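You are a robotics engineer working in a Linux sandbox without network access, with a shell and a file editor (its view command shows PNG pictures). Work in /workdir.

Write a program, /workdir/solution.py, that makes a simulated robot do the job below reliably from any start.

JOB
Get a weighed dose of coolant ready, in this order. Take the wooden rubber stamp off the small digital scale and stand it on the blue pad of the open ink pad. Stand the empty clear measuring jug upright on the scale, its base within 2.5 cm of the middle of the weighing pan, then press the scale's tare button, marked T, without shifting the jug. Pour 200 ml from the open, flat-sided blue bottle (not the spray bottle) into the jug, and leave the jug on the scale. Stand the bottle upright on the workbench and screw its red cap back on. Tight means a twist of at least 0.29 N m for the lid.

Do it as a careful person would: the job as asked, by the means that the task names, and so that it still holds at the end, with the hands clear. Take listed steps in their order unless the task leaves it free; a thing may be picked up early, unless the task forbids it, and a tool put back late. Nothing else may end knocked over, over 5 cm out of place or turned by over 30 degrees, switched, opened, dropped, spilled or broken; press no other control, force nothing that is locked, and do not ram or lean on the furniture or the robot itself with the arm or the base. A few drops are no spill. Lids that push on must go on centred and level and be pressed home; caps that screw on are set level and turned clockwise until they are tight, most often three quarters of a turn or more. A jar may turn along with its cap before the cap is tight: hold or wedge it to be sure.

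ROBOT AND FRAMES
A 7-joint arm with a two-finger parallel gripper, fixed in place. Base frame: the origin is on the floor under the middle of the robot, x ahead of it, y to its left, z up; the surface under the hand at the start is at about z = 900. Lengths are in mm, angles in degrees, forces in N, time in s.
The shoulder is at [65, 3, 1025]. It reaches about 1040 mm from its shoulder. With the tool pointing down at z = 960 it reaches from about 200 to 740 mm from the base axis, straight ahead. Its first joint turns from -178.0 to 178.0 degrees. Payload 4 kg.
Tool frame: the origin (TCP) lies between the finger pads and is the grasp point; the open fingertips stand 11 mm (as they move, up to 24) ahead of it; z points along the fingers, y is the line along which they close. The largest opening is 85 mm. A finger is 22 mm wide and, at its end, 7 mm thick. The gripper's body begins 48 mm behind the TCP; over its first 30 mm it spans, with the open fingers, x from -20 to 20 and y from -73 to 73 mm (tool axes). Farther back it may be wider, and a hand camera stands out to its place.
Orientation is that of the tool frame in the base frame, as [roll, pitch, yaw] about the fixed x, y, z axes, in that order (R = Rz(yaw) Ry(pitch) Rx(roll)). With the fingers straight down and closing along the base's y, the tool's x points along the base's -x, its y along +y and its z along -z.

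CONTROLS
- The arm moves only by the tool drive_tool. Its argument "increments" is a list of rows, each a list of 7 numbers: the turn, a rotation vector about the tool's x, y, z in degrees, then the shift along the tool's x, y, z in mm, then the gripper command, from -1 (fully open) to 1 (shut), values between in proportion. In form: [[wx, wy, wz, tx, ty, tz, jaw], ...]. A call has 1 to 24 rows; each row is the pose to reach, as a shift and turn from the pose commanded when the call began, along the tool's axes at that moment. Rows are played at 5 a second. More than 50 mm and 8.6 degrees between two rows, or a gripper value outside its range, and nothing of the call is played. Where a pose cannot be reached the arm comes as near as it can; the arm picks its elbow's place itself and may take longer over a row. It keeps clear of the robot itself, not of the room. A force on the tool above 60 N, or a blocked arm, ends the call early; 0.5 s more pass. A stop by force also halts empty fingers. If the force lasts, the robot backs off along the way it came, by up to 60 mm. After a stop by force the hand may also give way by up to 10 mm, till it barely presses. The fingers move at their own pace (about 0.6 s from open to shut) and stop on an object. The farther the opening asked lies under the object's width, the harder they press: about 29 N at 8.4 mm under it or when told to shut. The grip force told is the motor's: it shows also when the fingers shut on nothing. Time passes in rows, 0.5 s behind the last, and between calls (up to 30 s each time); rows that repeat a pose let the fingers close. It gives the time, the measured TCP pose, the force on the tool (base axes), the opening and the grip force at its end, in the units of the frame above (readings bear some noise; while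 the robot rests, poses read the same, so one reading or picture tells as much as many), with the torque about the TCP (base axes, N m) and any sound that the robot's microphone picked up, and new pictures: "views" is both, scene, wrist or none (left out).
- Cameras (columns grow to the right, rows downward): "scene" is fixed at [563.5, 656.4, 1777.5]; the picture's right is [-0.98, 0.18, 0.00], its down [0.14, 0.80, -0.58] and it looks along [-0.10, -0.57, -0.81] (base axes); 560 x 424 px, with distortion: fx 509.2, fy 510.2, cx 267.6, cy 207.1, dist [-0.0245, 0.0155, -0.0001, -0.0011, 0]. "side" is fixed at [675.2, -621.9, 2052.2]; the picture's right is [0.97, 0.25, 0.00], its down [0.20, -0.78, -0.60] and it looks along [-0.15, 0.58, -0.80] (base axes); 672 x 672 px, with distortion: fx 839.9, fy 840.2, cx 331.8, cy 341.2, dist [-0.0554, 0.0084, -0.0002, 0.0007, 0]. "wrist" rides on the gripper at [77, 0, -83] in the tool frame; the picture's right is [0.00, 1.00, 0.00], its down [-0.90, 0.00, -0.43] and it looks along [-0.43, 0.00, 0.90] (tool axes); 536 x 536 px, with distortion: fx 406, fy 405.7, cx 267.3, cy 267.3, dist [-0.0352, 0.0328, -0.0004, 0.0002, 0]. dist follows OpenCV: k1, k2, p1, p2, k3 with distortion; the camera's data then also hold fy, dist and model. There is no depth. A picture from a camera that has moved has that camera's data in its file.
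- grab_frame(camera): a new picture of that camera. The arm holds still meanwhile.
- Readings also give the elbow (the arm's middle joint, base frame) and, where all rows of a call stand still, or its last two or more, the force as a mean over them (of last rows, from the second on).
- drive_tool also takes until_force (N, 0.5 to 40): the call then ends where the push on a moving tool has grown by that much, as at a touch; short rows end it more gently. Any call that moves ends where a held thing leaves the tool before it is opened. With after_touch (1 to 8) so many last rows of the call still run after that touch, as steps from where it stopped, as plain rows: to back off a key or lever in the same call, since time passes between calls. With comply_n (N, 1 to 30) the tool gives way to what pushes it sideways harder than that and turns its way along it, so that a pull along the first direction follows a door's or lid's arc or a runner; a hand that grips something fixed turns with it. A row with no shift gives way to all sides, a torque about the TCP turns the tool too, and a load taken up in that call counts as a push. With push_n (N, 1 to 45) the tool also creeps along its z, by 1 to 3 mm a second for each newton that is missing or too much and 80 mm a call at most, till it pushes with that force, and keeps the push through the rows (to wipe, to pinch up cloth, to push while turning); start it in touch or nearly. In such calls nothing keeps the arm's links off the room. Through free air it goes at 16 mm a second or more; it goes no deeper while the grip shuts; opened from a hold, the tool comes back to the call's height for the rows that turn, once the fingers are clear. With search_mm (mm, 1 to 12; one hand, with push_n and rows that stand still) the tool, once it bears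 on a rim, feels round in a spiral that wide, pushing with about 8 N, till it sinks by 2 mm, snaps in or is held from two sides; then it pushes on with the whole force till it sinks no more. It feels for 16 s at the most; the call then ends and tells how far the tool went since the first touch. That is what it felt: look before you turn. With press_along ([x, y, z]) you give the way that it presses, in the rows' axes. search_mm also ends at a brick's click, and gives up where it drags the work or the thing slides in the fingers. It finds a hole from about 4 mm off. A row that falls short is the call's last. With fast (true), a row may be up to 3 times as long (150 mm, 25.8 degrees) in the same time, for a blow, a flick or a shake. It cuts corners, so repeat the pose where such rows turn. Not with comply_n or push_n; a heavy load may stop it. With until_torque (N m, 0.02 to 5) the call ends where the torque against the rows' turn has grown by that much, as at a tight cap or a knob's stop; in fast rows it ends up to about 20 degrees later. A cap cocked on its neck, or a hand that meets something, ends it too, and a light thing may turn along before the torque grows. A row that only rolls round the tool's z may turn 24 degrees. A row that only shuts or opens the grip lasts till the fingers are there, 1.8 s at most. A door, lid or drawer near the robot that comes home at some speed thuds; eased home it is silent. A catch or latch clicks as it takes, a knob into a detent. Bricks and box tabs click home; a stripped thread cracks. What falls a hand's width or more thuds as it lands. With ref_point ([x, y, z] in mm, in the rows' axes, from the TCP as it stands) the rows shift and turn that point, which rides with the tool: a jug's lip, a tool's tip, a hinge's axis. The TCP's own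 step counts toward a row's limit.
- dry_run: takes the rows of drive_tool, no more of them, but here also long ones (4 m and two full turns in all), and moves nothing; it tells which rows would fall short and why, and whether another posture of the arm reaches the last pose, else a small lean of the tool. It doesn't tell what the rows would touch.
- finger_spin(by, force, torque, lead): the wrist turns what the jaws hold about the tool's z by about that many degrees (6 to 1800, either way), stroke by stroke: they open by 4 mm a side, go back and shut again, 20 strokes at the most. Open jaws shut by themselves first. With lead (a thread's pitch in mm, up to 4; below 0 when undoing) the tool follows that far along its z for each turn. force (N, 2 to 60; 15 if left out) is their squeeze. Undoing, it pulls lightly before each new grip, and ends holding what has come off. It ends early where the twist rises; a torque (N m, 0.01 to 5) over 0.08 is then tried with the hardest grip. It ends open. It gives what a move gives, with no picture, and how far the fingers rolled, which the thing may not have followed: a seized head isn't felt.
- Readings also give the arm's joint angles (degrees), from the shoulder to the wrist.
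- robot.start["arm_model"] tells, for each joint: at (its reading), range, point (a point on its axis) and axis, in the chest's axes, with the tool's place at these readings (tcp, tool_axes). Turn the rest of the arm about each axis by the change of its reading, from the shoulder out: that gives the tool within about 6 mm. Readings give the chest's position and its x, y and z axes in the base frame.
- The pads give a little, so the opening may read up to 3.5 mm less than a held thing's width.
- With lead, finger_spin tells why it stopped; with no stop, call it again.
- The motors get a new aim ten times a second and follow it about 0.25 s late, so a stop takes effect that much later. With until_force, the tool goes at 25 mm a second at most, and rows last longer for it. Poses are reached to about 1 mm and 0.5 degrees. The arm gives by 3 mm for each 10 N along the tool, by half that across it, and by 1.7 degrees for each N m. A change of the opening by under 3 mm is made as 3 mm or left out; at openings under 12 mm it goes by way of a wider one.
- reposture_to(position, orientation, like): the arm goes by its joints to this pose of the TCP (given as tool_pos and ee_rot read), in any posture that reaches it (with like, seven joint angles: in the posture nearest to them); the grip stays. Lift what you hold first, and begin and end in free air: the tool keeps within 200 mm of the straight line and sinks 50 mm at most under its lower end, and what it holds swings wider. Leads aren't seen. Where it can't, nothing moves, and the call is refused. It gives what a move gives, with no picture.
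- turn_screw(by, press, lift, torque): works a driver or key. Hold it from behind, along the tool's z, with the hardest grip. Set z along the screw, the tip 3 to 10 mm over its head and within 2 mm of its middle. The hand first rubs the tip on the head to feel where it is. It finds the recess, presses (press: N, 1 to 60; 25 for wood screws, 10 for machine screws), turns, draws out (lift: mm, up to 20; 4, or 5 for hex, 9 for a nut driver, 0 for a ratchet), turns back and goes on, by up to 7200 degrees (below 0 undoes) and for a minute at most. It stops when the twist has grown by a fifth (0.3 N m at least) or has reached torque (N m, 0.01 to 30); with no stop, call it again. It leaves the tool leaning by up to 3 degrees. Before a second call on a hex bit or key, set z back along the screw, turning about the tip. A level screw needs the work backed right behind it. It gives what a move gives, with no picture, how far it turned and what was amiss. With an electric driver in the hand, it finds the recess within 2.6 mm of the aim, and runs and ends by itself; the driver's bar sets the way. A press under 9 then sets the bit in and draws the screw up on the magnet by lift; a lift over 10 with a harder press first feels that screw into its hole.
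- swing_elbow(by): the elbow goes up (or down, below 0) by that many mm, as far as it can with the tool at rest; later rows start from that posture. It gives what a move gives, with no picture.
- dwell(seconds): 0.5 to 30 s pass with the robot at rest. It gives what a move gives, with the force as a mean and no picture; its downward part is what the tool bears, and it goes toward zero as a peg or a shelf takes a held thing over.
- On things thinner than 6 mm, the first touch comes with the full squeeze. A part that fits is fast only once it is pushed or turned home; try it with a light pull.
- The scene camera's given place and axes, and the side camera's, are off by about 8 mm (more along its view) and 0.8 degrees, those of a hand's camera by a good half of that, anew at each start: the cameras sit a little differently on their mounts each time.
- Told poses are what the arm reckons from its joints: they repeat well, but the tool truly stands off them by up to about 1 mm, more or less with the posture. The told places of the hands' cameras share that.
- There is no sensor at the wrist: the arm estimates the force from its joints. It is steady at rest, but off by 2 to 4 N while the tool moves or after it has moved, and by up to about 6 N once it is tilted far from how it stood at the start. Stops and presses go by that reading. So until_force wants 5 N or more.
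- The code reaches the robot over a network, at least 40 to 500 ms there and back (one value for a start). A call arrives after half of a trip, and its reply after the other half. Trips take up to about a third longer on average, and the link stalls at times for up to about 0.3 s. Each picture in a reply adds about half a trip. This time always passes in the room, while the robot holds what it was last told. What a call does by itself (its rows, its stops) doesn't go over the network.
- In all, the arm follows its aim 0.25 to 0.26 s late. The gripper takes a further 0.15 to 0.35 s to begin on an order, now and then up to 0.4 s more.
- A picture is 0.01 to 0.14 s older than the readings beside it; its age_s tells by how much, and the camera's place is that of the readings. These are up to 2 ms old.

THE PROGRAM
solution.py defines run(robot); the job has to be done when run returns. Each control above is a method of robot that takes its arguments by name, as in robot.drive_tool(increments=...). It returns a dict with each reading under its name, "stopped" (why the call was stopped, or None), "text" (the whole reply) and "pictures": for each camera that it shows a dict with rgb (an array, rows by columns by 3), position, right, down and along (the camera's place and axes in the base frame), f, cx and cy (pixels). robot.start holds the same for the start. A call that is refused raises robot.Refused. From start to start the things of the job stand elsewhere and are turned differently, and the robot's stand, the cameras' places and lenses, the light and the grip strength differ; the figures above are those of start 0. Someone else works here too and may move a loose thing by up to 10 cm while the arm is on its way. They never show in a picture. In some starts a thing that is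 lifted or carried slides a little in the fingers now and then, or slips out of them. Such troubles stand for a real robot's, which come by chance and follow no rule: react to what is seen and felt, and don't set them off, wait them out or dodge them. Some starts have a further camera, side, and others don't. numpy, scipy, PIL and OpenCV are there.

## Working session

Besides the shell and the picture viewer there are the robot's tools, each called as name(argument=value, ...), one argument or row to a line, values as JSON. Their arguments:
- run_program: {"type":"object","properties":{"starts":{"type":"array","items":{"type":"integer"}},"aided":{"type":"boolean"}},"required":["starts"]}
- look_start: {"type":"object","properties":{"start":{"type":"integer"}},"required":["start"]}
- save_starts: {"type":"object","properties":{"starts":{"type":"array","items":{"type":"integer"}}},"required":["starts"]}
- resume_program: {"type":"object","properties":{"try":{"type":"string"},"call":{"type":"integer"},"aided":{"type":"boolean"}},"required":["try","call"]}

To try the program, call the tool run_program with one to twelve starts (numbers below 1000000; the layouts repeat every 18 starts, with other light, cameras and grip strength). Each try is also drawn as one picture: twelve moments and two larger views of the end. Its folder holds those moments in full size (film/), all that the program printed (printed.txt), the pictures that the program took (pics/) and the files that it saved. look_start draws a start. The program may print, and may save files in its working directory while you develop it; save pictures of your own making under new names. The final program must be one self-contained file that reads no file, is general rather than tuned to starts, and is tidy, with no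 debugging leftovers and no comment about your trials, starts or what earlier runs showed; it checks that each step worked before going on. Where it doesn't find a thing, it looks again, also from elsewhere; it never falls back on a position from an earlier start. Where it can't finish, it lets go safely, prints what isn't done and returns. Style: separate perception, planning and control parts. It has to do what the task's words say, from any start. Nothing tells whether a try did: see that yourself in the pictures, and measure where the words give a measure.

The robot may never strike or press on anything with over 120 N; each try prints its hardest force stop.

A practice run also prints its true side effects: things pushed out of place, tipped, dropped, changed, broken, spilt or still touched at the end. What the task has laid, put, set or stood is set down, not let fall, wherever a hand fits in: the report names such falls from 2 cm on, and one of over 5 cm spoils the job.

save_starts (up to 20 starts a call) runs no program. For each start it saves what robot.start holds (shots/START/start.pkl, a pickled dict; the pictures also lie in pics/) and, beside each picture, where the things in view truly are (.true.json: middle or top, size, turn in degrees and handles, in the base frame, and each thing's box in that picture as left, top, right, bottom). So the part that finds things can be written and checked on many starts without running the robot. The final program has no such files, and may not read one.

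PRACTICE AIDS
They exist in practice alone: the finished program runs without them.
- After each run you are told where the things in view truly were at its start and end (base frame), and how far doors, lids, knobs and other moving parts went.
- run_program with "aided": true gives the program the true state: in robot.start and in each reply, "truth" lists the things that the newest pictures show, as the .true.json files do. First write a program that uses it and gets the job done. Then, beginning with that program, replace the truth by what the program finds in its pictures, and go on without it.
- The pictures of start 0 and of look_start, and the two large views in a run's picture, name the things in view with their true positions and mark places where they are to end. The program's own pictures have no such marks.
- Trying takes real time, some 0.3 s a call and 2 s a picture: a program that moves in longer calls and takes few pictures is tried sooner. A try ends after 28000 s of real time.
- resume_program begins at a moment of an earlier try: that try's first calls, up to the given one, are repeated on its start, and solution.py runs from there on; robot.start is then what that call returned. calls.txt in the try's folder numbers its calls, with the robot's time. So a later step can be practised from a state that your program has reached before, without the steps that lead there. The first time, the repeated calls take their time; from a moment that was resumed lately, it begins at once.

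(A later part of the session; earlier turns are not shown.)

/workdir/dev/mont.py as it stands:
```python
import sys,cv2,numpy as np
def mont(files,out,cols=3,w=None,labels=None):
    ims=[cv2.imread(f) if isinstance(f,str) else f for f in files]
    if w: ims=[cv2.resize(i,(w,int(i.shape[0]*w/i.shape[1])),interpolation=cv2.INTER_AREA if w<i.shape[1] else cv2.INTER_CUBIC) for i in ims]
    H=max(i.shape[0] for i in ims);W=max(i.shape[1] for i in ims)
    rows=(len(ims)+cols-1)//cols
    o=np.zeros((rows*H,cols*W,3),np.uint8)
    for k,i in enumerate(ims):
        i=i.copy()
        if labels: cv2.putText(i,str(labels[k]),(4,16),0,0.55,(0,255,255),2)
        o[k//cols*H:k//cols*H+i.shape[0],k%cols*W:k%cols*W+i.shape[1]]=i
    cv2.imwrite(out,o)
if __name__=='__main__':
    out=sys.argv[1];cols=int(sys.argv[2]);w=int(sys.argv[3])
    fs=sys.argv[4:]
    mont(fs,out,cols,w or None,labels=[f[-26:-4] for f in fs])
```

View /workdir/tmp/a.png

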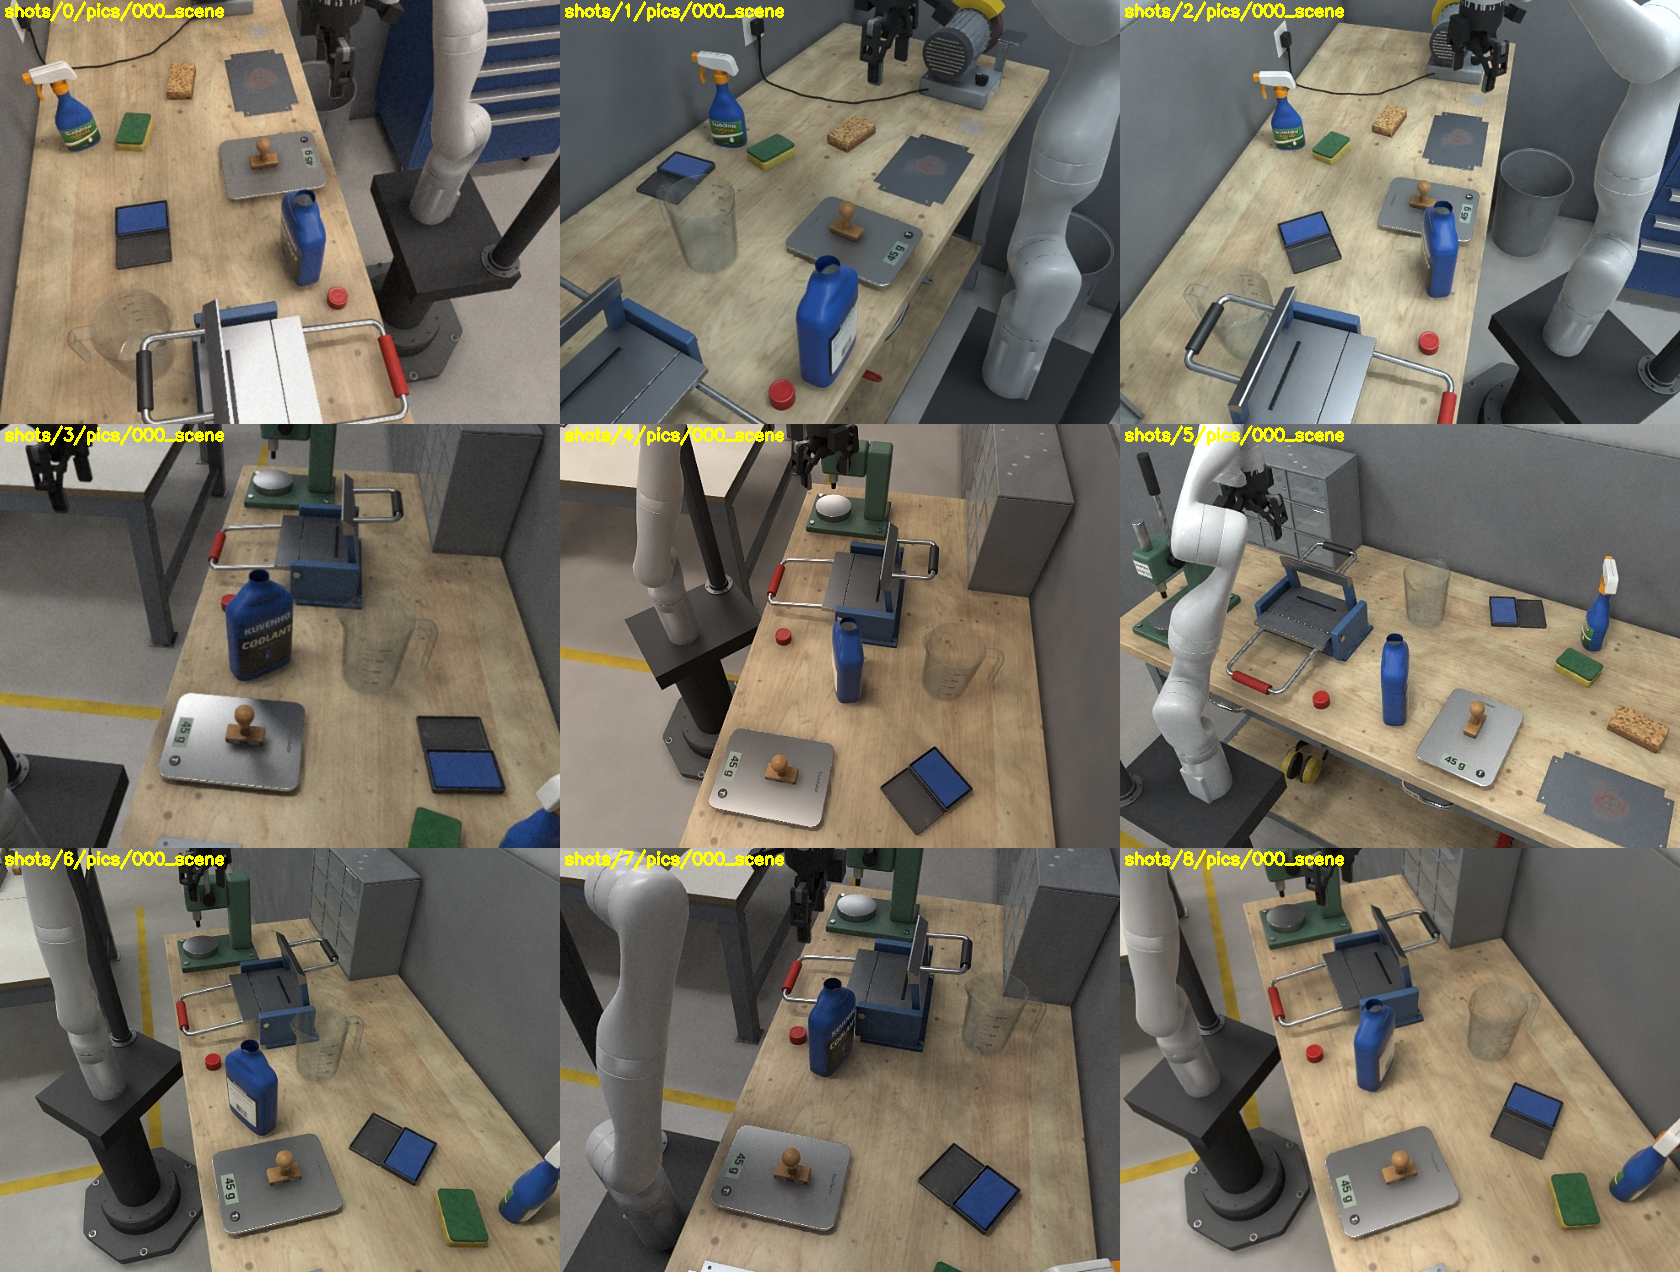

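View /workdir/tmp/b.png

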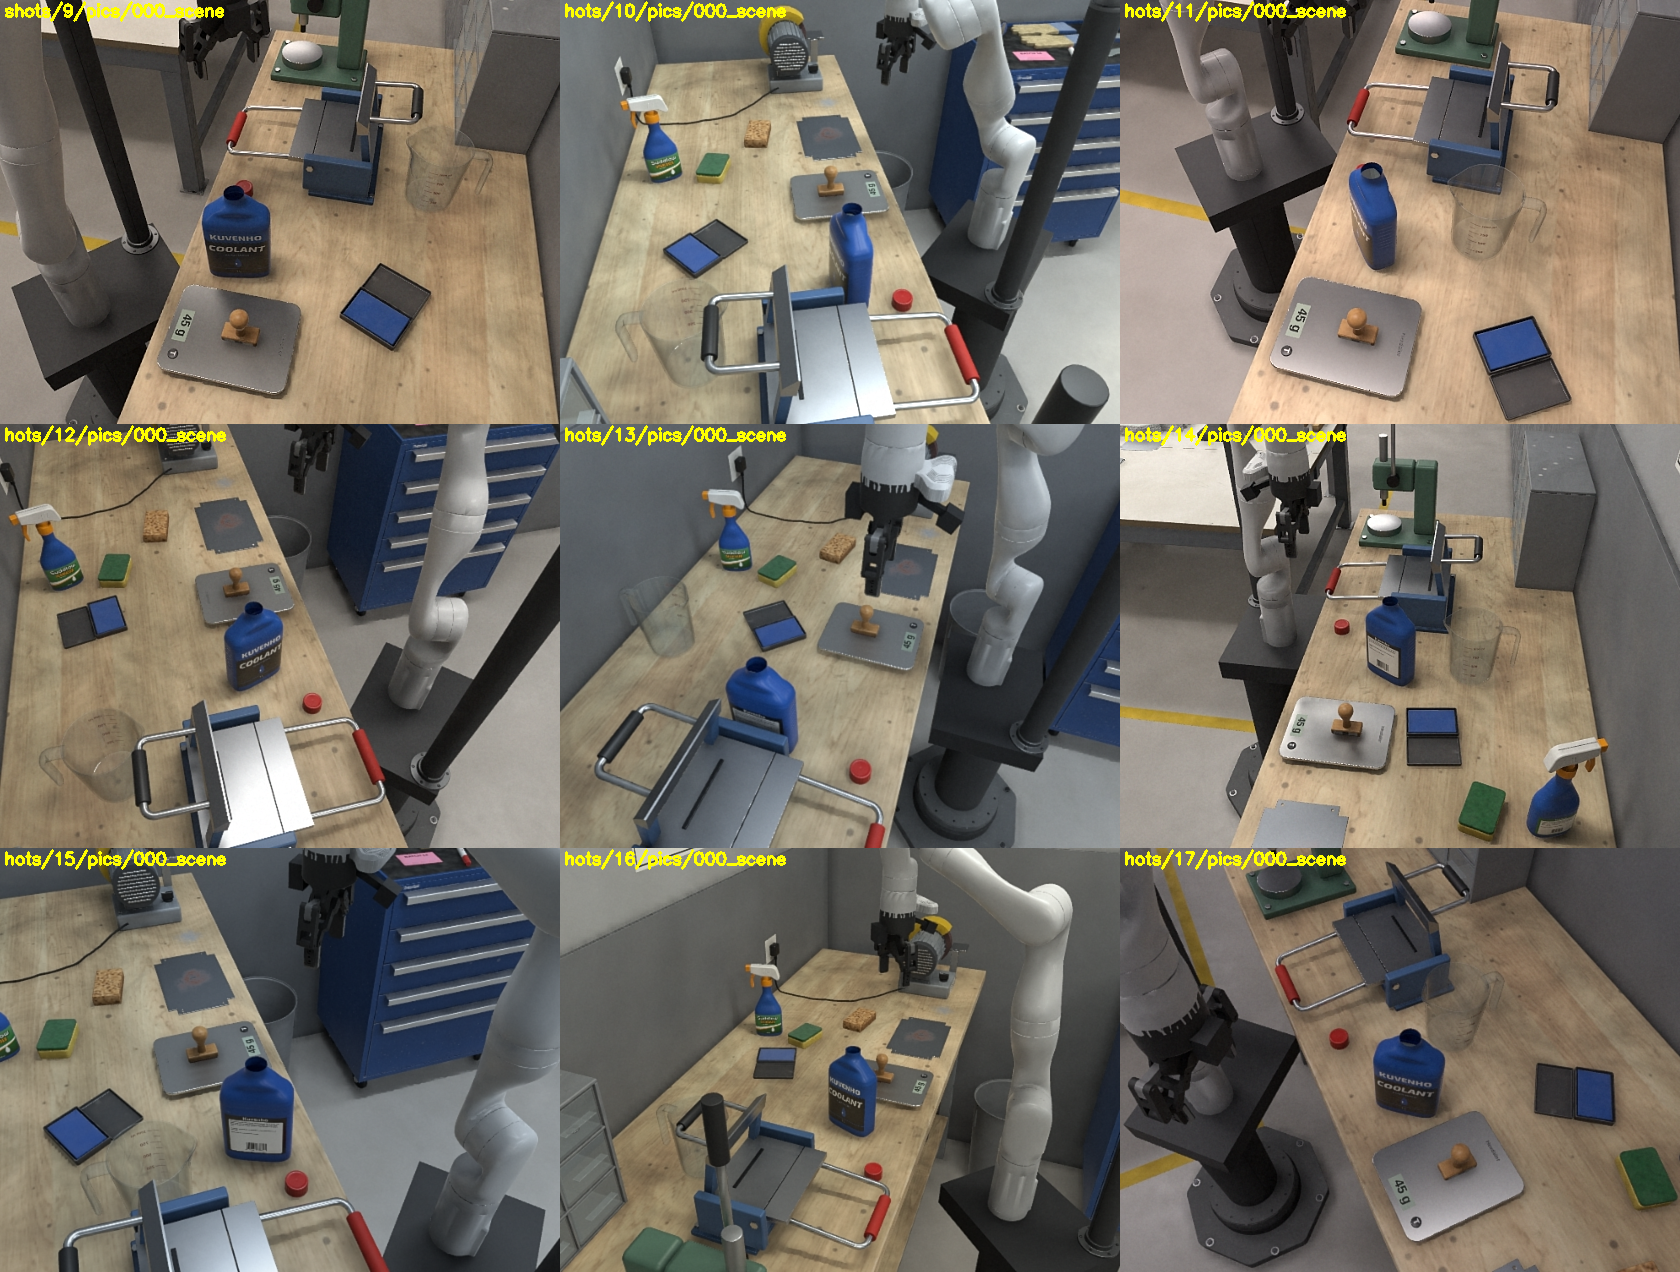

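```bash
cd /workdir; cat > dev/truth.py <<'E'
import json,glob,pickle,sys
import numpy as np
def truth(s):
    T={}
    for c in ['scene','wrist','side']:
        try: d=json.load(open(f'/workdir/shots/{s}/pics/000_{c}.true.json'))
        except: continue
        for t in d['things']: T[t['name']]=t
    return T
def start(s): return pickle.load(open(f'/workdir/shots/{s}/start.pkl','rb'))
if __name__=='__main__':
  allo={}
  for s in range(18):
    T=truth(s); st=start(s)
    p=np.array(T['bench scale pan']['top'][:2]); a=T['bench scale pan']['yaw']+90
    c,sn=np.cos(np.radians(a)),np.sin(np.radians(a)); R=np.array([[c,-sn],[sn,c]])
    f=lambda q:tuple(int(round(x)) for x in R.T@(np.array(q[:2])-p))
    g=lambda n:(f(T[n].get('centre',T[n].get('top'))),int(T[n].get('yaw',a)-a),int(np.hypot(*T[n].get('centre',T[n].get('top'))[:2]))) if n in T else None
    print(s,'a',int(a),'base',f([0,0]),'pan r',int(np.hypot(*p)),'bottle',g('coolant bottle'),'jug',g('measuring jug'),'ink',g('ink'),'lid',g('lid'), 'tcp',f(st['tool_pos']),int(st['tool_pos'][2]))
    for n in T:
        if n not in('coolant bottle','measuring jug','ink'):
            t=T[n]
            allo.setdefault(n,set()).add((g(n)[:2],tuple(t.get('size',())),tuple(t.get('foot_top_z',())),tuple((f(h),h[2]) for h in t.get('handles',[])),(f(t['pivot']),t['pivot'][2]) if 'pivot' in t else None))
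  for n,v in allo.items(): print(n,list(v)[:2])
E
python3 dev/truth.py
```

```text
0 a 0 base (-464, 70) pan r 469 bottle ((-32, 244), 97, 465) jug ((288, 386), 0, 815) ink ((272, 97), 1, 736) lid ((-84, 340), 0, 466) tcp (-90, 113) 1256
1 a 0 base (-414, 20) pan r 414 bottle ((-107, 243), 94, 379) jug ((215, 162), 0, 644) ink ((419, -15), 6, 833) lid None tcp (-44, -49) 1256
2 a -45 base (-414, 120) pan r 431 bottle ((-66, 178), 110, 352) jug ((264, 409), 0, 737) ink ((247, 134), 37, 662) lid None tcp (-72, -35) 1256
3 a 0 base (-414, -180) pan r 451 bottle ((1, 181), 37, 550) jug ((218, 179), 0, 726) ink ((345, -16), 5, 776) lid ((-84, 340), 0, 615) tcp (-270, 167) 1255
4 a 45 base (-464, 470) pan r 660 bottle ((87, 245), 107, 594) jug ((322, 285), 0, 806) ink ((305, 54), -225, 874) lid ((-83, 339), 0, 402) tcp (-6, 507) 1255
5 a 0 base (-364, 520) pan r 634 bottle ((-16, 184), 25, 483) jug ((315, 263), 0, 726) ink ((405, 82), -156, 884) lid ((-84, 340), 0, 332) tcp (13, 521) 1256
6 a 45 base (-414, 520) pan r 664 bottle ((-25, 166), 118, 525) jug ((170, 274), 0, 633) ink ((258, -8), 40, 854) lid ((-83, 339), 0, 376) tcp (-38, 512) 1256
7 a 0 base (-314, -80) pan r 324 bottle ((2, 300), 72, 494) jug ((336, 435), 0, 829) ink ((337, 38), 58, 661) lid ((-84, 340), 0, 478) tcp (-32, 283) 1255
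8 a 45 base (-414, 520) pan r 664 bottle ((35, 255), -129, 521) jug ((322, 243), 0, 785) ink ((319, 57), 133, 866) lid ((-83, 339), 0, 376) tcp (19, 430) 1256
9 a 45 base (-414, 120) pan r 431 bottle ((-42, 153), 11, 373) jug ((318, 416), 0, 789) ink ((223, 93), -25, 637) lid ((-84, 340), 0, 396) tcp (-82, 297) 1255
10 a 45 base (-465, 70) pan r 469 bottle ((11, 296), 98, 526) jug ((311, 412), 0, 847) ink ((317, 156), 130, 786) lid None tcp (-189, -183) 1129
11 a 45 base (-464, 470) pan r 660 bottle ((-24, 187), -55, 522) jug ((177, 247), 0, 678) ink ((247, 47), -150, 827) lid ((-83, 339), 0, 402) tcp (-130, 297) 1256
12 a 45 base (-414, 320) pan r 523 bottle ((13, 234), -161, 435) jug ((325, 395), 0, 742) ink ((312, -4), -80, 794) lid ((-84, 340), 0, 330) tcp (-139, 64) 1256
13 a 0 base (-364, -130) pan r 386 bottle ((103, 324), -2, 651) jug ((427, 161), 0, 842) ink ((189, 61), -136, 585) lid ((-84, 340), 0, 547) tcp (-58, 213) 1255
14 a 0 base (-364, 470) pan r 594 bottle ((62, 202), 150, 503) jug ((263, 233), 0, 670) ink ((172, 55), -172, 677) lid ((-84, 340), 0, 308) tcp (-119, 185) 1256
15 a 45 base (-414, 470) pan r 626 bottle ((-45, 246), -23, 431) jug ((151, 308), 0, 587) ink ((259, 123), 120, 756) lid ((-84, 340), 0, 354) tcp (-171, 183) 1256
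16 a -45 base (-414, 120) pan r 431 bottle ((16, 192), 159, 436) jug ((286, 438), 0, 768) ink ((315, -23), 20, 743) lid ((-84, 340), 0, 396) tcp (-40, 88) 1255
17 a 45 base (-414, 470) pan r 626 bottle ((-18, 158), -39, 504) jug ((146, 266), 0, 595) ink ((305, 21), 55, 847) lid None tcp (-306, 110) 1256
rubber stamp [(((0, 0), 0), (62.0, 32.0, 78.0), (918.0, 996.0), (((0, 0), 979.0),), None)]
bench scale pan [(((0, 0), -90), (146.0, 140.0), (), (), None)]
bench scale tare button [(((-105, -55), 0), (), (), (((-105, -55), 921.0),), None), (((-103, -55), 0), (), (), (((-103, -55), 921.0),), None)]
workbench top [(((182, 50), -90), (1888.0, 668.0), (), (), None), (((182, 51), -90), (1888.0, 668.0), (), (), None)]
bench scale [(((-18, 1), -90), (170.0, 220.0, 18.0), (900.0, 918.0), (), None), (((-18, 0), -90), (170.0, 220.0, 18.0), (900.0, 918.0), (), None)]
lid [(((-83, 339), 0), (40.0, 40.0, 22.0), (900.0, 922.0), (), None), (((-84, 340), 0), (40.0, 40.0, 22.0), (900.0, 922.0), (), None)]
thick steel plate [(((-38, -290), 91), (240.0, 160.0, 3.0), (900.0, 903.0), (), None)]
folder clamp [(((173, 489), 0), (), (), (((245, 489), 1080.0),), ((163, 489), 994.0)), (((172, 490), 0), (), (), (((244, 490), 1080.0),), ((162, 490), 994.0))]
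press lever [(((-13, 785), 0), (), (), (((-13, 785), 1340.0),), ((-13, 785), 1110.0))]
folder bending handle [(((-37, 490), 0), (), (), (((-138, 490), 945.0),), ((52, 490), 980.0)), (((-36, 490), 0), (), (), (((-138, 490), 945.0),), ((52, 491), 980.0))]
press ram [(((-47, 829), 0), (), (), (), None), (((-48, 830), 0), (), (), (), None)]
marking die [(((-47, 829), 0), (), (), (), None), (((-48, 830), 0), (), (), (), None)]
sanding block [(((161, -310), 80), (110.0, 62.0, 30.0), (900.0, 930.0), (), None)]
```

```bash
cd /workdir; python3 dev/mont.py tmp/a.png 3 0 shots/{0,1,2,4,8,11}/pics/000_wrist.png
```

```text
(no output)
```

View /workdir/tmp/a.png

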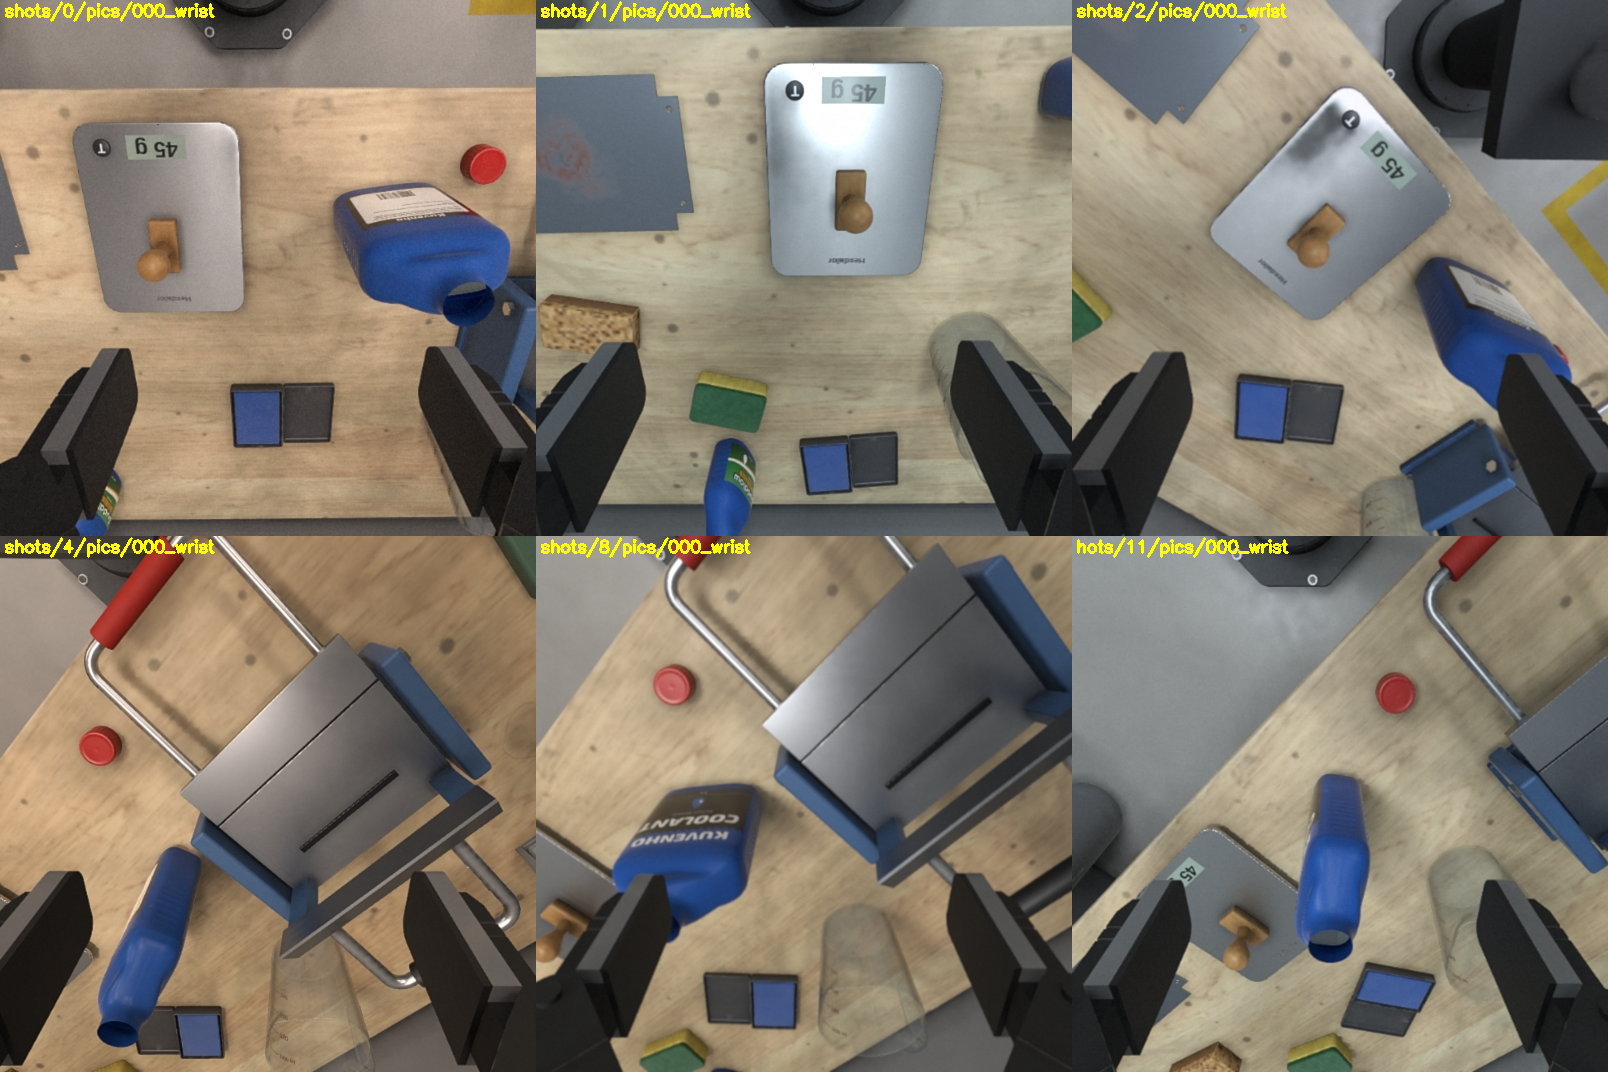

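```bash
cd /workdir; cat > dev/crop.py <<'E'
import sys,json,cv2,numpy as np
sys.path.insert(0,'/workdir/dev')
from mont import mont
name=sys.argv[1]; ims=[];L=[]
for a in sys.argv[2:]:
    s,c=a.split(':')
    d=json.load(open(f'shots/{s}/pics/000_{c}.true.json'))
    t=[t for t in d['things'] if t['name']==name][0]
    if 'box' not in t: continue
    l,u,r,b=t['box']; im=cv2.imread(f'shots/{s}/pics/000_{c}.png')
    n=int(max(r-l,b-u)*1.15)
    ims.append(cv2.resize(cv2.getRectSubPix(im,(n,n),((l+r)/2,(u+b)/2)),(380,380),interpolation=cv2.INTER_CUBIC));L.append(a)
mont(ims,'tmp/a.png',4,labels=L)
E
python3 dev/crop.py "measuring jug" 3:scene 11:scene 9:side 6:side 5:side 1:side 13:side 14:side; cp tmp/a.png tmp/b.png
python3 - <<'E'
import sys; sys.path.insert(0,'/workdir/dev')
from truth import *
from scipy.spatial.transform import Rotation as Ro
np.set_printoptions(precision=2,suppress=True,linewidth=200)
def fk(m,q):
    R=np.eye(3);t=np.zeros(3);P=[];A=[]
    for i in range(7):
        p=np.array(m['point'][i]);a=np.array(m['axis'][i]);a/=np.linalg.norm(a)
        P.append(R@p+t);A.append(R@a)
        Ri=Ro.from_rotvec(a*np.radians(q[i]-m['at'][i])).as_matrix()
        t=t+R@(p-Ri@p);R=R@Ri
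    return np.array(P),np.array(A),R@np.array(m['tcp'])+t,R@np.array(m['tool_axes']).T
for s in (0,3):
    m=start(s)['arm_model'];P,A,p,R=fk(m,np.zeros(7));print(np.c_[P,A],p,R,m['range'])
m=start(0)['arm_model']
for s in range(0,18,3):
    st=start(s);P,A,p,R=fk(m,st['joint angles']);print(p+st['chest position']-st['tool_pos'],np.degrees(Ro.from_matrix(R.T@Ro.from_euler('xyz',st['ee_rot'],degrees=True).as_matrix()).as_rotvec()))
E
```

```text
[[  60.      0.   -128.4     0.      0.      1.  ]
 [  60.03   -5.39   -0.      0.      1.      0.  ]
 [  60.    -11.78  210.38   -0.     -0.     -1.  ]
 [  59.99   -5.42  420.76    0.      1.      0.  ]
 [  60.      1.    629.14   -0.     -0.     -1.  ]
 [  59.98    1.21  735.1    -0.      1.      0.  ]
 [  59.95    1.33  902.6    -0.      0.     -1.  ]] [  59.97    1.38 1044.6 ] [[-1.  0.  0.]
 [-0. -1. -0.]
 [ 0. -0.  1.]] [[-175.0, 175.0], [-126.0, 126.0], [-175.0, 175.0], [2.0, 145.0], [-175.0, 175.0], [-117.0, 117.0], [-175.0, 175.0]]
[[  60.      0.   -128.4     0.      0.      1.  ]
 [  60.01   -5.34    0.      0.      1.      0.  ]
 [  59.99  -11.78  210.36   -0.     -0.     -1.  ]
 [  59.95   -5.36  420.73   -0.      1.     -0.  ]
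 [  59.98    0.97  629.24    0.      0.     -1.  ]
 [  59.91    1.15  735.14   -0.      1.     -0.  ]
 [  59.86    1.38  902.64    0.     -0.     -1.  ]] [  59.85    1.4  1044.64] [[-1.  0. -0.]
 [-0. -1.  0.]
 [-0.  0.  1.]] [[-175.0, 175.0], [-126.0, 126.0], [-175.0, 175.0], [2.0, 145.0], [-175.0, 175.0], [-117.0, 117.0], [-175.0, 175.0]]
[ 0.41 -0.17  0.02] [ 0.04  0.07 -0.1 ]
[-0.04  0.12 -0.28] [-0.09 -0.05 -0.01]
[-0.31  0.52  0.29] [0.12 0.02 0.12]
[ 0.   -0.24  0.41] [-0.   -0.01 -0.  ]
[ 0.39 -0.44  0.25] [ 0.02  0.01 -0.02]
[-0.2   0.48  0.28] [-0.   -0.04  0.03]
```

View /workdir/tmp/b.png

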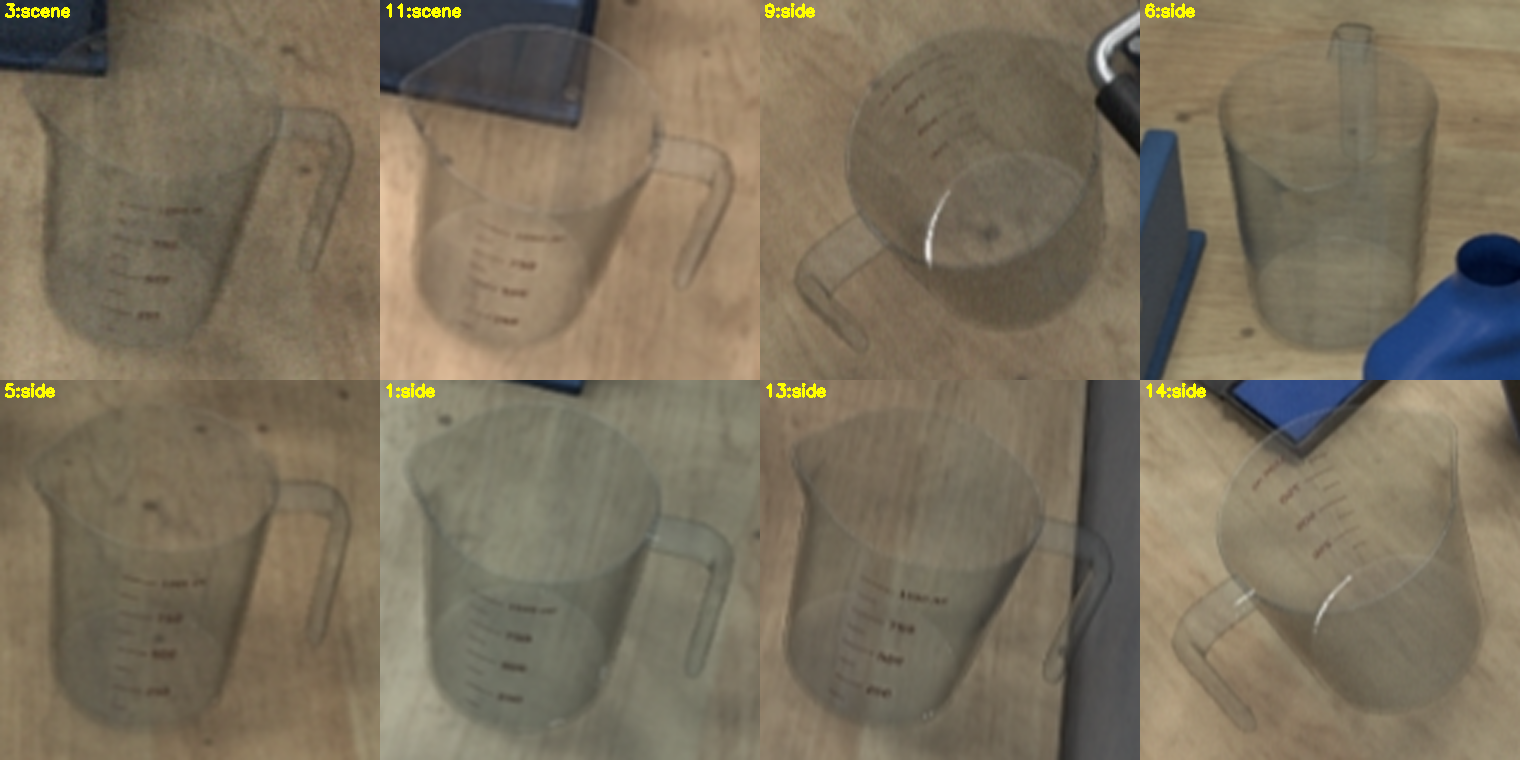

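```bash
cd /workdir; cat > dev/base0.py <<'E'
import numpy as np, cv2, json, pickle, time
from scipy.spatial.transform import Rotation as Ro
np.set_printoptions(precision=2,suppress=True,linewidth=200)
def unit(v):
    v=np.asarray(v,float); return v/np.linalg.norm(v)
def rot(axis,deg): return Ro.from_rotvec(unit(axis)*np.radians(deg)).as_matrix()
def heading(a): return np.array([np.cos(np.radians(a)),np.sin(np.radians(a)),0.])
Z=np.array([0,0,1.])
def down(yaw,lean=0):
    """fingers down, camera on the -heading side; lean>0 swings the fingers toward the heading"""
    return rot(Z,yaw)@rot([0,1,0],-lean)@np.diag([-1.,1,-1])
class Arm:
    def __init__(s,robot):
        s.r=robot; s.jaw=-1.; s.n=0; s.log=[]; s.take(robot.start)
        if robot.start['finger_force']>5: s.jaw=1.
    def take(s,rep):
        s.rep=rep
        if 'tool_pos' in rep:
            s.p=np.array(rep['tool_pos'],float); s.R=Ro.from_euler('xyz',rep['ee_rot'],degrees=True).as_matrix()
        if 'truth' in rep and rep['truth']:
            t=rep['truth']; t=t['things'] if isinstance(t,dict) else t
            if not hasattr(s,'T'): s.T={}
            for x in t: s.T[x['name']]=x
        return rep
    def show(s,tag):
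        r=s.rep; print(tag,r.get('clock'),r.get('tool_pos'),r.get('ee_rot'),'F',r.get('wrist_force'),'M',r.get('moment'),'gap',r.get('finger_gap'),r.get('finger_force'),'q',r.get('joint angles'),r.get('stopped'))
    def rows(s,poses):
        return [[*np.degrees(Ro.from_matrix(s.R.T@R).as_rotvec()).tolist(),*(s.R.T@(p-s.p)).tolist(),s.jaw] for p,R in poses]
    def follow(s,poses,**kw):
        for i in range(0,len(poses),20):
            s.take(s.r.drive_tool(increments=s.rows(poses[i:i+20]),**kw))
            if s.rep['stopped']: break
        return s.rep
    def move(s,p=None,R=None,mm=35,deg=6.5,**kw):
        p=s.p if p is None else np.asarray(p,float); R=s.R if R is None else R
        w=Ro.from_matrix(s.R.T@R).as_rotvec()
        n=int(max(1,np.ceil(np.linalg.norm(p-s.p)/mm),np.ceil(np.degrees(np.linalg.norm(w))/deg)))
        return s.follow([(s.p+(p-s.p)*k/n,s.R@Ro.from_rotvec(w*k/n).as_matrix()) for k in range(1,n+1)],**kw)
    def grip(s,gap,n=2):
        s.jaw=float(np.clip(1-2*gap/85,-1,1)); return s.take(s.r.drive_tool(increments=[[0]*6+[s.jaw]]*n))
    def jump(s,p,R,like=None):
        kw={} if like is None else dict(like=[float(x) for x in like])
        return s.take(s.r.reposture_to(position=[float(x) for x in p],orientation=Ro.from_matrix(R).as_euler('xyz',degrees=True).tolist(),**kw))
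    def snap(s,cam='wrist',tag=''):
        rep=s.r.grab_frame(camera=cam); old=s.rep; s.take(rep); s.rep=old; s.last=rep
        pic=dict(rep['pictures'][cam]); pic.update(p=s.p.copy(),R=s.R.copy(),cam=cam,tag=tag,T=dict(getattr(s,'T',{})),q=old.get('joint angles'),gap=old.get('finger_gap'))
        pickle.dump(pic,open(f'snap{s.n:03d}.pkl','wb')); s.n+=1
        return pic
E
cat > dev/e1.py <<'E'
def run(robot):
    a=Arm(robot); print(robot.start.keys()); print(robot.start['truth'])
    a.snap(); print(a.last['text'][:600]); print(a.last.keys())
    print(robot.dry_run(increments=[[0,0,0,-200,0,0,-1],[0,0,0,-500,0,0,-1],[0,0,90,0,0,0,-1],[0,0,-90,0,0,0,-1]]))
    for p,yaw,lean in [((420,43,1256),0,15),((480,180,1256),22,25),((600,250,1200),22,20),((660,280,1170),22,10),((660,200,1170),60,15),((480,180,1220),22,0),((440,174,1190),0,0),((450,-70,1190),0,0),((450,-70,1060),0,0),((450,-70,1060),-60,0),((450,-70,1060),-120,0),((450,-70,1060),-180,0)]:
        a.move(p,down(yaw,lean)); a.show(str((p,yaw,lean))); a.snap()
        if yaw in(-60,-120,-180): a.snap('side')
    print(a.rep['text'][:900])
E
cat dev/base0.py dev/e1.py > solution.py
```

```text
(no output)
```

run_program(
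  starts=[0],
  aided=true,
)

```text
start 0: the program ran to its end; ended at 25 s after 29 calls; force stops 0; side effects: none; picture: runs/002_start0/film.png
truly, at the start (base frame, mm): rubber stamp middle [464.0, -70.0, 957.0], turned 0.0 degrees; ink top [736.0, 27.0, 914.0], turned 1.0 degrees; measuring jug middle [752.0, 316.0, 972.0], turned 0.0 degrees; bench scale pan top [464.0, -70.0, 918.0], turned -90.0 degrees; bench scale tare button middle [360.0, -125.0, 919.0], slid to -0.0 (shut 0.0, open 2.0); coolant bottle middle [432.0, 174.0, 1011.0], turned 97.0 degrees; workbench top top [646.0, -20.0, 900.0], turned -90.0 degrees; bench scale middle [446.0, -70.0, 909.0], turned -90.0 degrees; lid middle [380.0, 270.0, 911.0], turned 0.0 degrees
truly, at the end (base frame, mm): rubber stamp middle [464.0, -70.0, 957.0], turned 0.0 degrees; ink top [736.0, 27.0, 914.0], turned 1.0 degrees; measuring jug middle [752.0, 316.0, 972.0], turned 0.0 degrees; bench scale pan top [464.0, -70.0, 918.0], turned -90.0 degrees; bench scale tare button middle [360.0, -125.0, 919.0], slid to -0.0 (shut 0.0, open 2.0); coolant bottle middle [432.0, 174.0, 1011.0], turned 97.0 degrees; workbench top top [646.0, -20.0, 900.0], turned -90.0 degrees; bench scale middle [446.0, -70.0, 909.0], turned -90.0 degrees; thick steel plate middle [426.0, -360.0, 901.0], turned 91.0 degrees; ink pad middle [736.0, 63.0, 908.0], turned 1.0 degrees; sponge middle [746.0, -220.0, 916.0]; lid middle [380.0, 270.0, 911.0], turned 0.0 degrees; sanding block middle [626.0, -380.0, 915.0], turned 80.0 degrees
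truly, parts that move: bench scale tare button slides from 0 (shut) to 2 (open) mm: -0 at the start, -0 to -0 on the way, -0 at the end; folder clamp turns from 0 (shut) to 80 (open) degrees: 80 at the start, 80 to 80 on the way, 80 at the end; folder bending handle turns from 0 (shut) to 100 (open) degrees: -0 at the start, -0 to -0 on the way, -0 at the end
 q [107.5, -19.6, 65.3, 72.8, 28.3, 101.8, 147.8] None
((480, 180, 1256), 22, 25) 3.3 [480.0, 180.6, 1256.4] [-179.8, 24.8, -158.0] F [-0.7, -0.2, -0.7] M [0.09, -0.04, -0.12] gap 85.2 0.1 q [135.8, -19.0, 82.4, 70.7, 30.3, 88.0, 157.2] None
((600, 250, 1200), 22, 20) 5.2 [601.2, 250.0, 1199.3] [179.9, 20.1, -158.2] F [-2.1, 0.2, 0.0] M [-0.04, -0.26, -0.04] gap 85.2 0.0 q [175.6, -38.1, 104.7, 48.6, 49.4, 95.4, 156.0] None
((660, 280, 1170), 22, 10) 6.5 [603.0, 249.7, 1198.9] [179.6, 19.8, -158.1] F [-2.3, -0.5, -0.9] M [0.15, -0.17, -0.06] gap 85.2 0.2 q [175.4, -43.6, 90.5, 47.6, 61.9, 101.5, 152.5] None
((660, 200, 1170), 60, 15) 8.3 [631.0, 224.3, 1182.9] [-179.8, 17.9, -138.9] F [-1.3, 1.2, 0.5] M [-0.17, 0.0, -0.16] gap 85.2 0.0 q [175.1, -53.2, 72.7, 40.9, 76.7, 109.7, 175.0] None
((480, 180, 1220), 22, 0) 10.2 [480.3, 179.0, 1221.8] [-179.9, 0.3, -158.3] F [0.2, 1.0, -1.4] M [-0.14, 0.16, -0.13] gap 85.2 0.1 q [172.7, -32.3, 108.9, 46.3, 34.9, 117.1, 158.7] None
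((440, 174, 1190), 0, 0) 11.8 [439.4, 174.1, 1189.9] [-179.8, -0.4, 180.0] F [-0.7, -0.6, -0.3] M [0.1, 0.0, -0.05] gap 85.2 0.1 q [162.7, -24.9, 109.9, 63.3, 24.2, 106.6, 136.2] None
((450, -70, 1190), 0, 0) 14.0 [451.1, -69.8, 1190.0] [179.7, -0.3, -179.6] F [1.5, 1.9, -1.5] M [-0.17, 0.28, -0.01] gap 85.2 0.0 q [121.5, -23.7, 103.0, 67.4, 23.6, 105.8, 169.8] None
((450, -70, 1060), 0, 0) 15.6 [451.0, -70.7, 1059.4] [-179.7, 0.3, 179.9] F [-0.4, -0.4, 0.0] M [0.12, -0.01, -0.05] gap 85.2 0.1 q [114.4, -33.1, 92.1, 91.9, 33.6, 87.1, 156.2] None
((450, -70, 1060), -60, 0) 18.4 [450.1, -70.0, 1060.4] [-179.9, 0.0, 119.9] F [-0.2, 0.9, -0.9] M [-0.11, -0.05, 0.06] gap 85.2 0.0 q [117.9, -22.7, 109.5, 91.5, 21.6, 81.3, 109.6] None
((450, -70, 1060), -120, 0) 21.4 [450.3, -70.4, 1059.7] [179.9, 0.1, 60.1] F [1.5, 1.3, -2.1] M [-0.19, 0.33, -0.06] gap 85.2 0.0 q [126.3, -16.9, 126.1, 91.5, 14.0, 78.7, 58.4] None
((450, -70, 1060), -180, 0) 24.4 [450.0, -69.3, 1060.5] [-179.9, 0.2, -0.1] F [0.2, 0.1, -2.1] M [-0.05, 0.08, 0.02] gap 85.2 0.2 q [134.4, -14.6, 138.4, 91.0, 9.8, 78.4, 2.8] None
clock: 24.4
tool_pos: [450.0, -69.3, 1060.5]
ee_rot: [-179.9, 0.2, -0.1]
wrist_force: [0.2, 0.1, -2.1]
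moment: [-0.05, 0.08, 0.02]
finger_gap: 85.2
finger_force: 0.2
joint angles: [134.4, -14.6, 138.4, 91.0, 9.8, 78.4, 2.8]
elbow: [142.8, -61.0, 1433.0]
joints allow a turn about the tool's z of: [180.0, -220.0]
chest position: [0.1, 0.1, 1024.8]
chest axes: [[1.0, 0.0, 0.0], [0.0, 1.0, 0.0], [0.0, 0.0, 1.0]]
```

```bash
cd /workdir; ls runs/002_start0 runs/002_start0/pics | head -70 | tr '\n' ' '; head -c 5200 runs/002_start0/printed.txt | cut -c1-1800; cat runs/002_start0/calls.txt | head -5; cat > dev/snaps.py <<'E'
import sys,pickle,glob,cv2
sys.path.insert(0,'/workdir/dev')
from mont import mont
d=sys.argv[1]; cols=int(sys.argv[2]); w=int(sys.argv[3])
fs=sorted(glob.glob(f'/workdir/runs/{d}*/**/snap*.pkl',recursive=True))
idx=[int(x) for x in sys.argv[4:]] or range(len(fs))
P=[pickle.load(open(fs[i],'rb')) for i in idx]
mont([p['rgb'][:,:,::-1].copy() for p in P],'/workdir/tmp/a.png',cols,w or None,labels=[f"{i} {p.get('tag','')}" for i,p in zip(idx,P)])
E
python3 dev/snaps.py 002 3 0 2 3 5 6 7 8 9 10 13
```

```text
runs/002_start0: calls.txt film film.png pics printed.txt snap000.pkl snap001.pkl snap002.pkl snap003.pkl snap004.pkl snap005.pkl snap006.pkl snap007.pkl snap008.pkl snap009.pkl snap010.pkl snap011.pkl snap012.pkl snap013.pkl snap014.pkl snap015.pkl solution.py  runs/002_start0/pics: 000_scene.json 000_scene.png 000_side.json 000_side.png 000_wrist.json 000_wrist.png 001_wrist.json 001_wrist.png 004_wrist.json 004_wrist.png 006_wrist.json 006_wrist.png 009_wrist.json 009_wrist.png 011_wrist.json 011_wrist.png 013_wrist.json 013_wrist.png 015_wrist.json 015_wrist.png 018_wrist.json 018_wrist.png 020_wrist.json 020_wrist.png 023_wrist.json 023_wrist.png 025_wrist.json 025_wrist.png 026_side.json 026_side.png 029_wrist.json 029_wrist.png 030_side.json 030_side.png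 032_wrist.json 032_wrist.png 033_side.json 033_side.png dict_keys(['stopped', 'text', 'clock', 'tool_pos', 'ee_rot', 'wrist_force', 'moment', 'finger_gap', 'finger_force', 'joint angles', 'elbow', 'chest position', 'chest axes', 'truth', 'pictures', 'arm_model'])
[{'name': 'rubber stamp', 'centre': [464.0, -70.0, 957.0], 'size': [62.0, 32.0, 78.0], 'yaw': 0.0, 'tilt': 0, 'foot_top_z': [918.0, 996.0], 'handles': [[464.0, -70.0, 979.0]]}, {'name': 'ink', 'top': [736.0, 27.0, 914.0], 'size': [96.0, 58.0], 'yaw': 1.0}, {'name': 'measuring jug', 'centre': [752.0, 316.0, 972.0], 'size': [173.0, 120.0, 145.0], 'yaw': 0.0, 'tilt': 0, 'foot_top_z': [900.0, 1045.0], 'handles': [[832.0, 316.0, 980.0]]}, {'name': 'bench scale pan', 'top': [464.0, -70.0, 918.0], 'size': [146.0, 140.0], 'yaw': -90.0}, {'name': 'bench scale tare button', 'centre': [360.0, -125.0, 919.0], 'handles': [[360.0, -125.0, 921.0]], 'moves': 'slides', 'axis': [0.0, 0.0, -1.0], 'now': -0.0, 'shut_open': [0.0, 2.0]}, {'name': 'coolant bottle', 'centre': [432.0, 174.0, 1011.0], 'size': [117.0, 58.0, 223.0], 'yaw': 97.0, 'tilt': 0, 'foot_top_z': [900.0, 1123.0]}, {'name': 'workbench top', 'top': [646.0, -20.0, 900.0], 'size': [1888.0, 668.0], 'yaw': -90.0}, {'name': 'bench scale', 'centre': [446.0, -70.0, 909.0], 'size': [170.0, 220.0, 18.0], 'yaw': -90.0, 'tilt': 0, 'foot_top_z': [900.0, 918.0]}, {'name': 'lid', 'centre': [380.0, 270.0, 911.0], 'size': [40.0, 40.0, 22.0], 'yaw': 0.0, 'tilt': 0, 'foot_top_z': [900.0, 922.0]}]
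taken
dict_keys(['stopped', 'text', 'taken', 'truth', 'pictures'])
{'stopped': None, 'text': 'would fall short: row 1, 2, 3, 4 (row 1: joint 1, 6, 7 at its end (1 is at the shoulder); short by 81.0 mm and 0.0 degrees; another posture of the arm reaches the last pose)', 'would fall short': 'row 1, 2, 3, 4 (row 1: joint 1, 6, 7 at its end (1 is at the shoulder); short by 81.0 mm and 0.0 degrees; another posture of the arm reaches the last pose)', 'truth': [{'name': 'rubber stamp', 'centre': [464.0, -70.0, 957.0], 'size': [62.0, 32.0, 78.0], 'yaw': 0.0, 'tilt': 0, 'foot_top_z': [918.0, 996.0], 'handles': [[464.0, -70.0, 979.0]]}, {'name': 'ink', 'top': [736.0, 27.0, 914.0], 'size': [96.0, 58.0], 'yaw': 1.0}, {'name': 'measuring jug', 'centre': [752.0, 316.0, 972.0], 'size': [173.0, 120.0, 145.0], 'yaw': 0.0, 'tilt': 0, 'foot_top_z': [900.0, 1045.0], 'handles': [[832.0, 316.0, 980.0]]}, {'name': 'bench scale pan', 'top': [464.0, -70.0, 918.0], 'size': [146.0, 140.0], 'yaw': -90.0}, {'name': 'bench scale tare button', 'centre': [360.0, -125.0, 919.0], 'handles': [[360.0, -125.0, 921.0]], 'moves': 'slides', 'axis': [0.0, 0.0, -1.0], 'now': -0.0, 'shut_open': [0.0, 2.0]}, {'name': 'coolant bottle', 'centre': [432.0, 174.0, 1011.0], 'size': [117.0, 58.0, 223.0], 'yaw': 97.0, 'tilt': 0, 'foot_top_z': [900.0, 1123.0]}, {'name': 'workbench top', 'top': [646.0, -20.0, 900.0], 'size': [1888.0, 668.0], 'yaw': -90.0}, {'name': 'bench scale', 'centre': [446.0, -70.0, 909.0], 'size': [170.0, 220.0, 18.0], 'yaw': -90.0, 'tilt': 0, 'foot_top_z': [900.0, 918.0]}, {'name': 'lid', 'centre': [380.0, 270.0, 911.0], 'size': [40.0, 40.0, 22.0], 'yaw': 0.0, 'tilt': 0, 'foot_top_z': [900.0, 922.0]}], 'pictures': {}}
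((420, 43, 1256), 0, 15) 1.5 [419.7, 43.1, 1256.0] [-180.0, 15.1, -179.8] F [-2.8, -0.6, -1.0] M [0.12, -0.18, 0.02] gap 85.2 0.0 q [107.5, -19.6, 65.3, 72.8, 28.3, 101.8, 147.8] None
((480, 180, 1256), 22, 25) 3.3 [480.0, 180.6, 1256.4] [-179.8, 24.8, -158.0] F [-0.7, -0.2, -0.7] M [0.09, -0.04, -0.12] gap 85.2 0.1 q [135.8, -19.0, 82.4, 70.7, 30.3, 88.0, 157.2] None
((600, 250, 1200), 22, 20) 5.2 [601.2, 250.0, 1199.3] [179.9, 20.1, -158.2] F [-2.1, 0.2, 0.0] M [-0.04, -0.26, -0.04] gap 85.2 0.0 q [175.6, -38.1, 104.7, 48.6, 49.4, 95.4, 156.0] None
((660, 280, 1170), 22, 10) 6.5 [603.0, 249.7, 1198.9] [179.6, 19.8, -158.1] F [-2.3, -0.5, -0.9] M [0.15, -0.17, -0.06] gap 85.2 0.2 q [175.4, -43.6, 90.5, 47.6, 61.9, 101.5, 152.5] None
((660, 200, 1170), 60, 15) 8.3 [631.0, 224.3, 1182.9] [-179.8, 17.9, -138.9] F [-1.3, 1.2, 0.5] M [-0.17, 0.0, -0.16] gap 85.2 0.0 q [175.1, -53.2, 72.7, 40.9, 76.7, 109.7, 175.0] None
((480, 180, 1220), 22, 0) 10.2 [480.3, 179.0, 1221.8] [-179.9, 0.3, -158.3] F [0.2, 1.0, -1.4] M [-0.14, 0.16, -0.13] gap 85.2 0.1 q [172.7, -32.3, 108.9, 46.3, 34.9, 117.1, 158.7] None
((440, 174, 1190), 0, 0) 11.8 [439.4, 174.1, 1189.9] [-179.8, -0.4, 180.0] F [-0.7, -0.6, -0.3] M [0.1, 0.0, -0.05] gap 85.2 0.1 q [162.7, -24.9, 109.9, 63.3, 24.2, 106.6, 136.2] None
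((450, -70, 1190), 0, 0) 14.0 [451.1, -69.8, 1190.0] [179.7, -0.3, -179.6] F [1.5, 1.9, -1.5] M [-0.17, 0.28, -0.01] gap 85.2 0.0 q [121.5, -23.7, 103.0, 67.4, 23.6, 105.8, 169.8] None
((450, -70, 1060), 0, 0) 15.6 [451.0, -70.7, 1059.4] [-179.7, 0.3, 179.9] F [-0.4, -0.4, 0.0] M [0.12, -0.01, -0.05] gap 85.2 0.1 q [114.4, -33.1, 92.1, 91.9, 33.6, 87.1, 156.2] None
((450, -70, 1060), -60, 0) 18.4 [450.1, -70.0, 1060.4] [-179.9, 0.0, 119.9] F [-0.2, 0.9, -0.9] M [-0.11, -0.05, 0.06] gap 85.2 0.0 q [117.9, -22.7, 109.5, 91.5, 21.6, 81.3, 109.6] None
((450, -70, 1060), -120, 0) 21.4 [450.3, -70.4, 1059.7] [179.9, 0.1, 60.1] F [1.5, 1.3, -2.1] M [-0.19, 0.33, -0.06] gap 85.2 0.0 q [126.3, -16.9, 126.1, 91.5, 14.0, 78.7, 58.4] 
1 0.1 s grab_frame
2 0.3 s dry_run
3 1.5 s drive_tool
4 1.6 s grab_frame
5 3.3 s drive_tool
```

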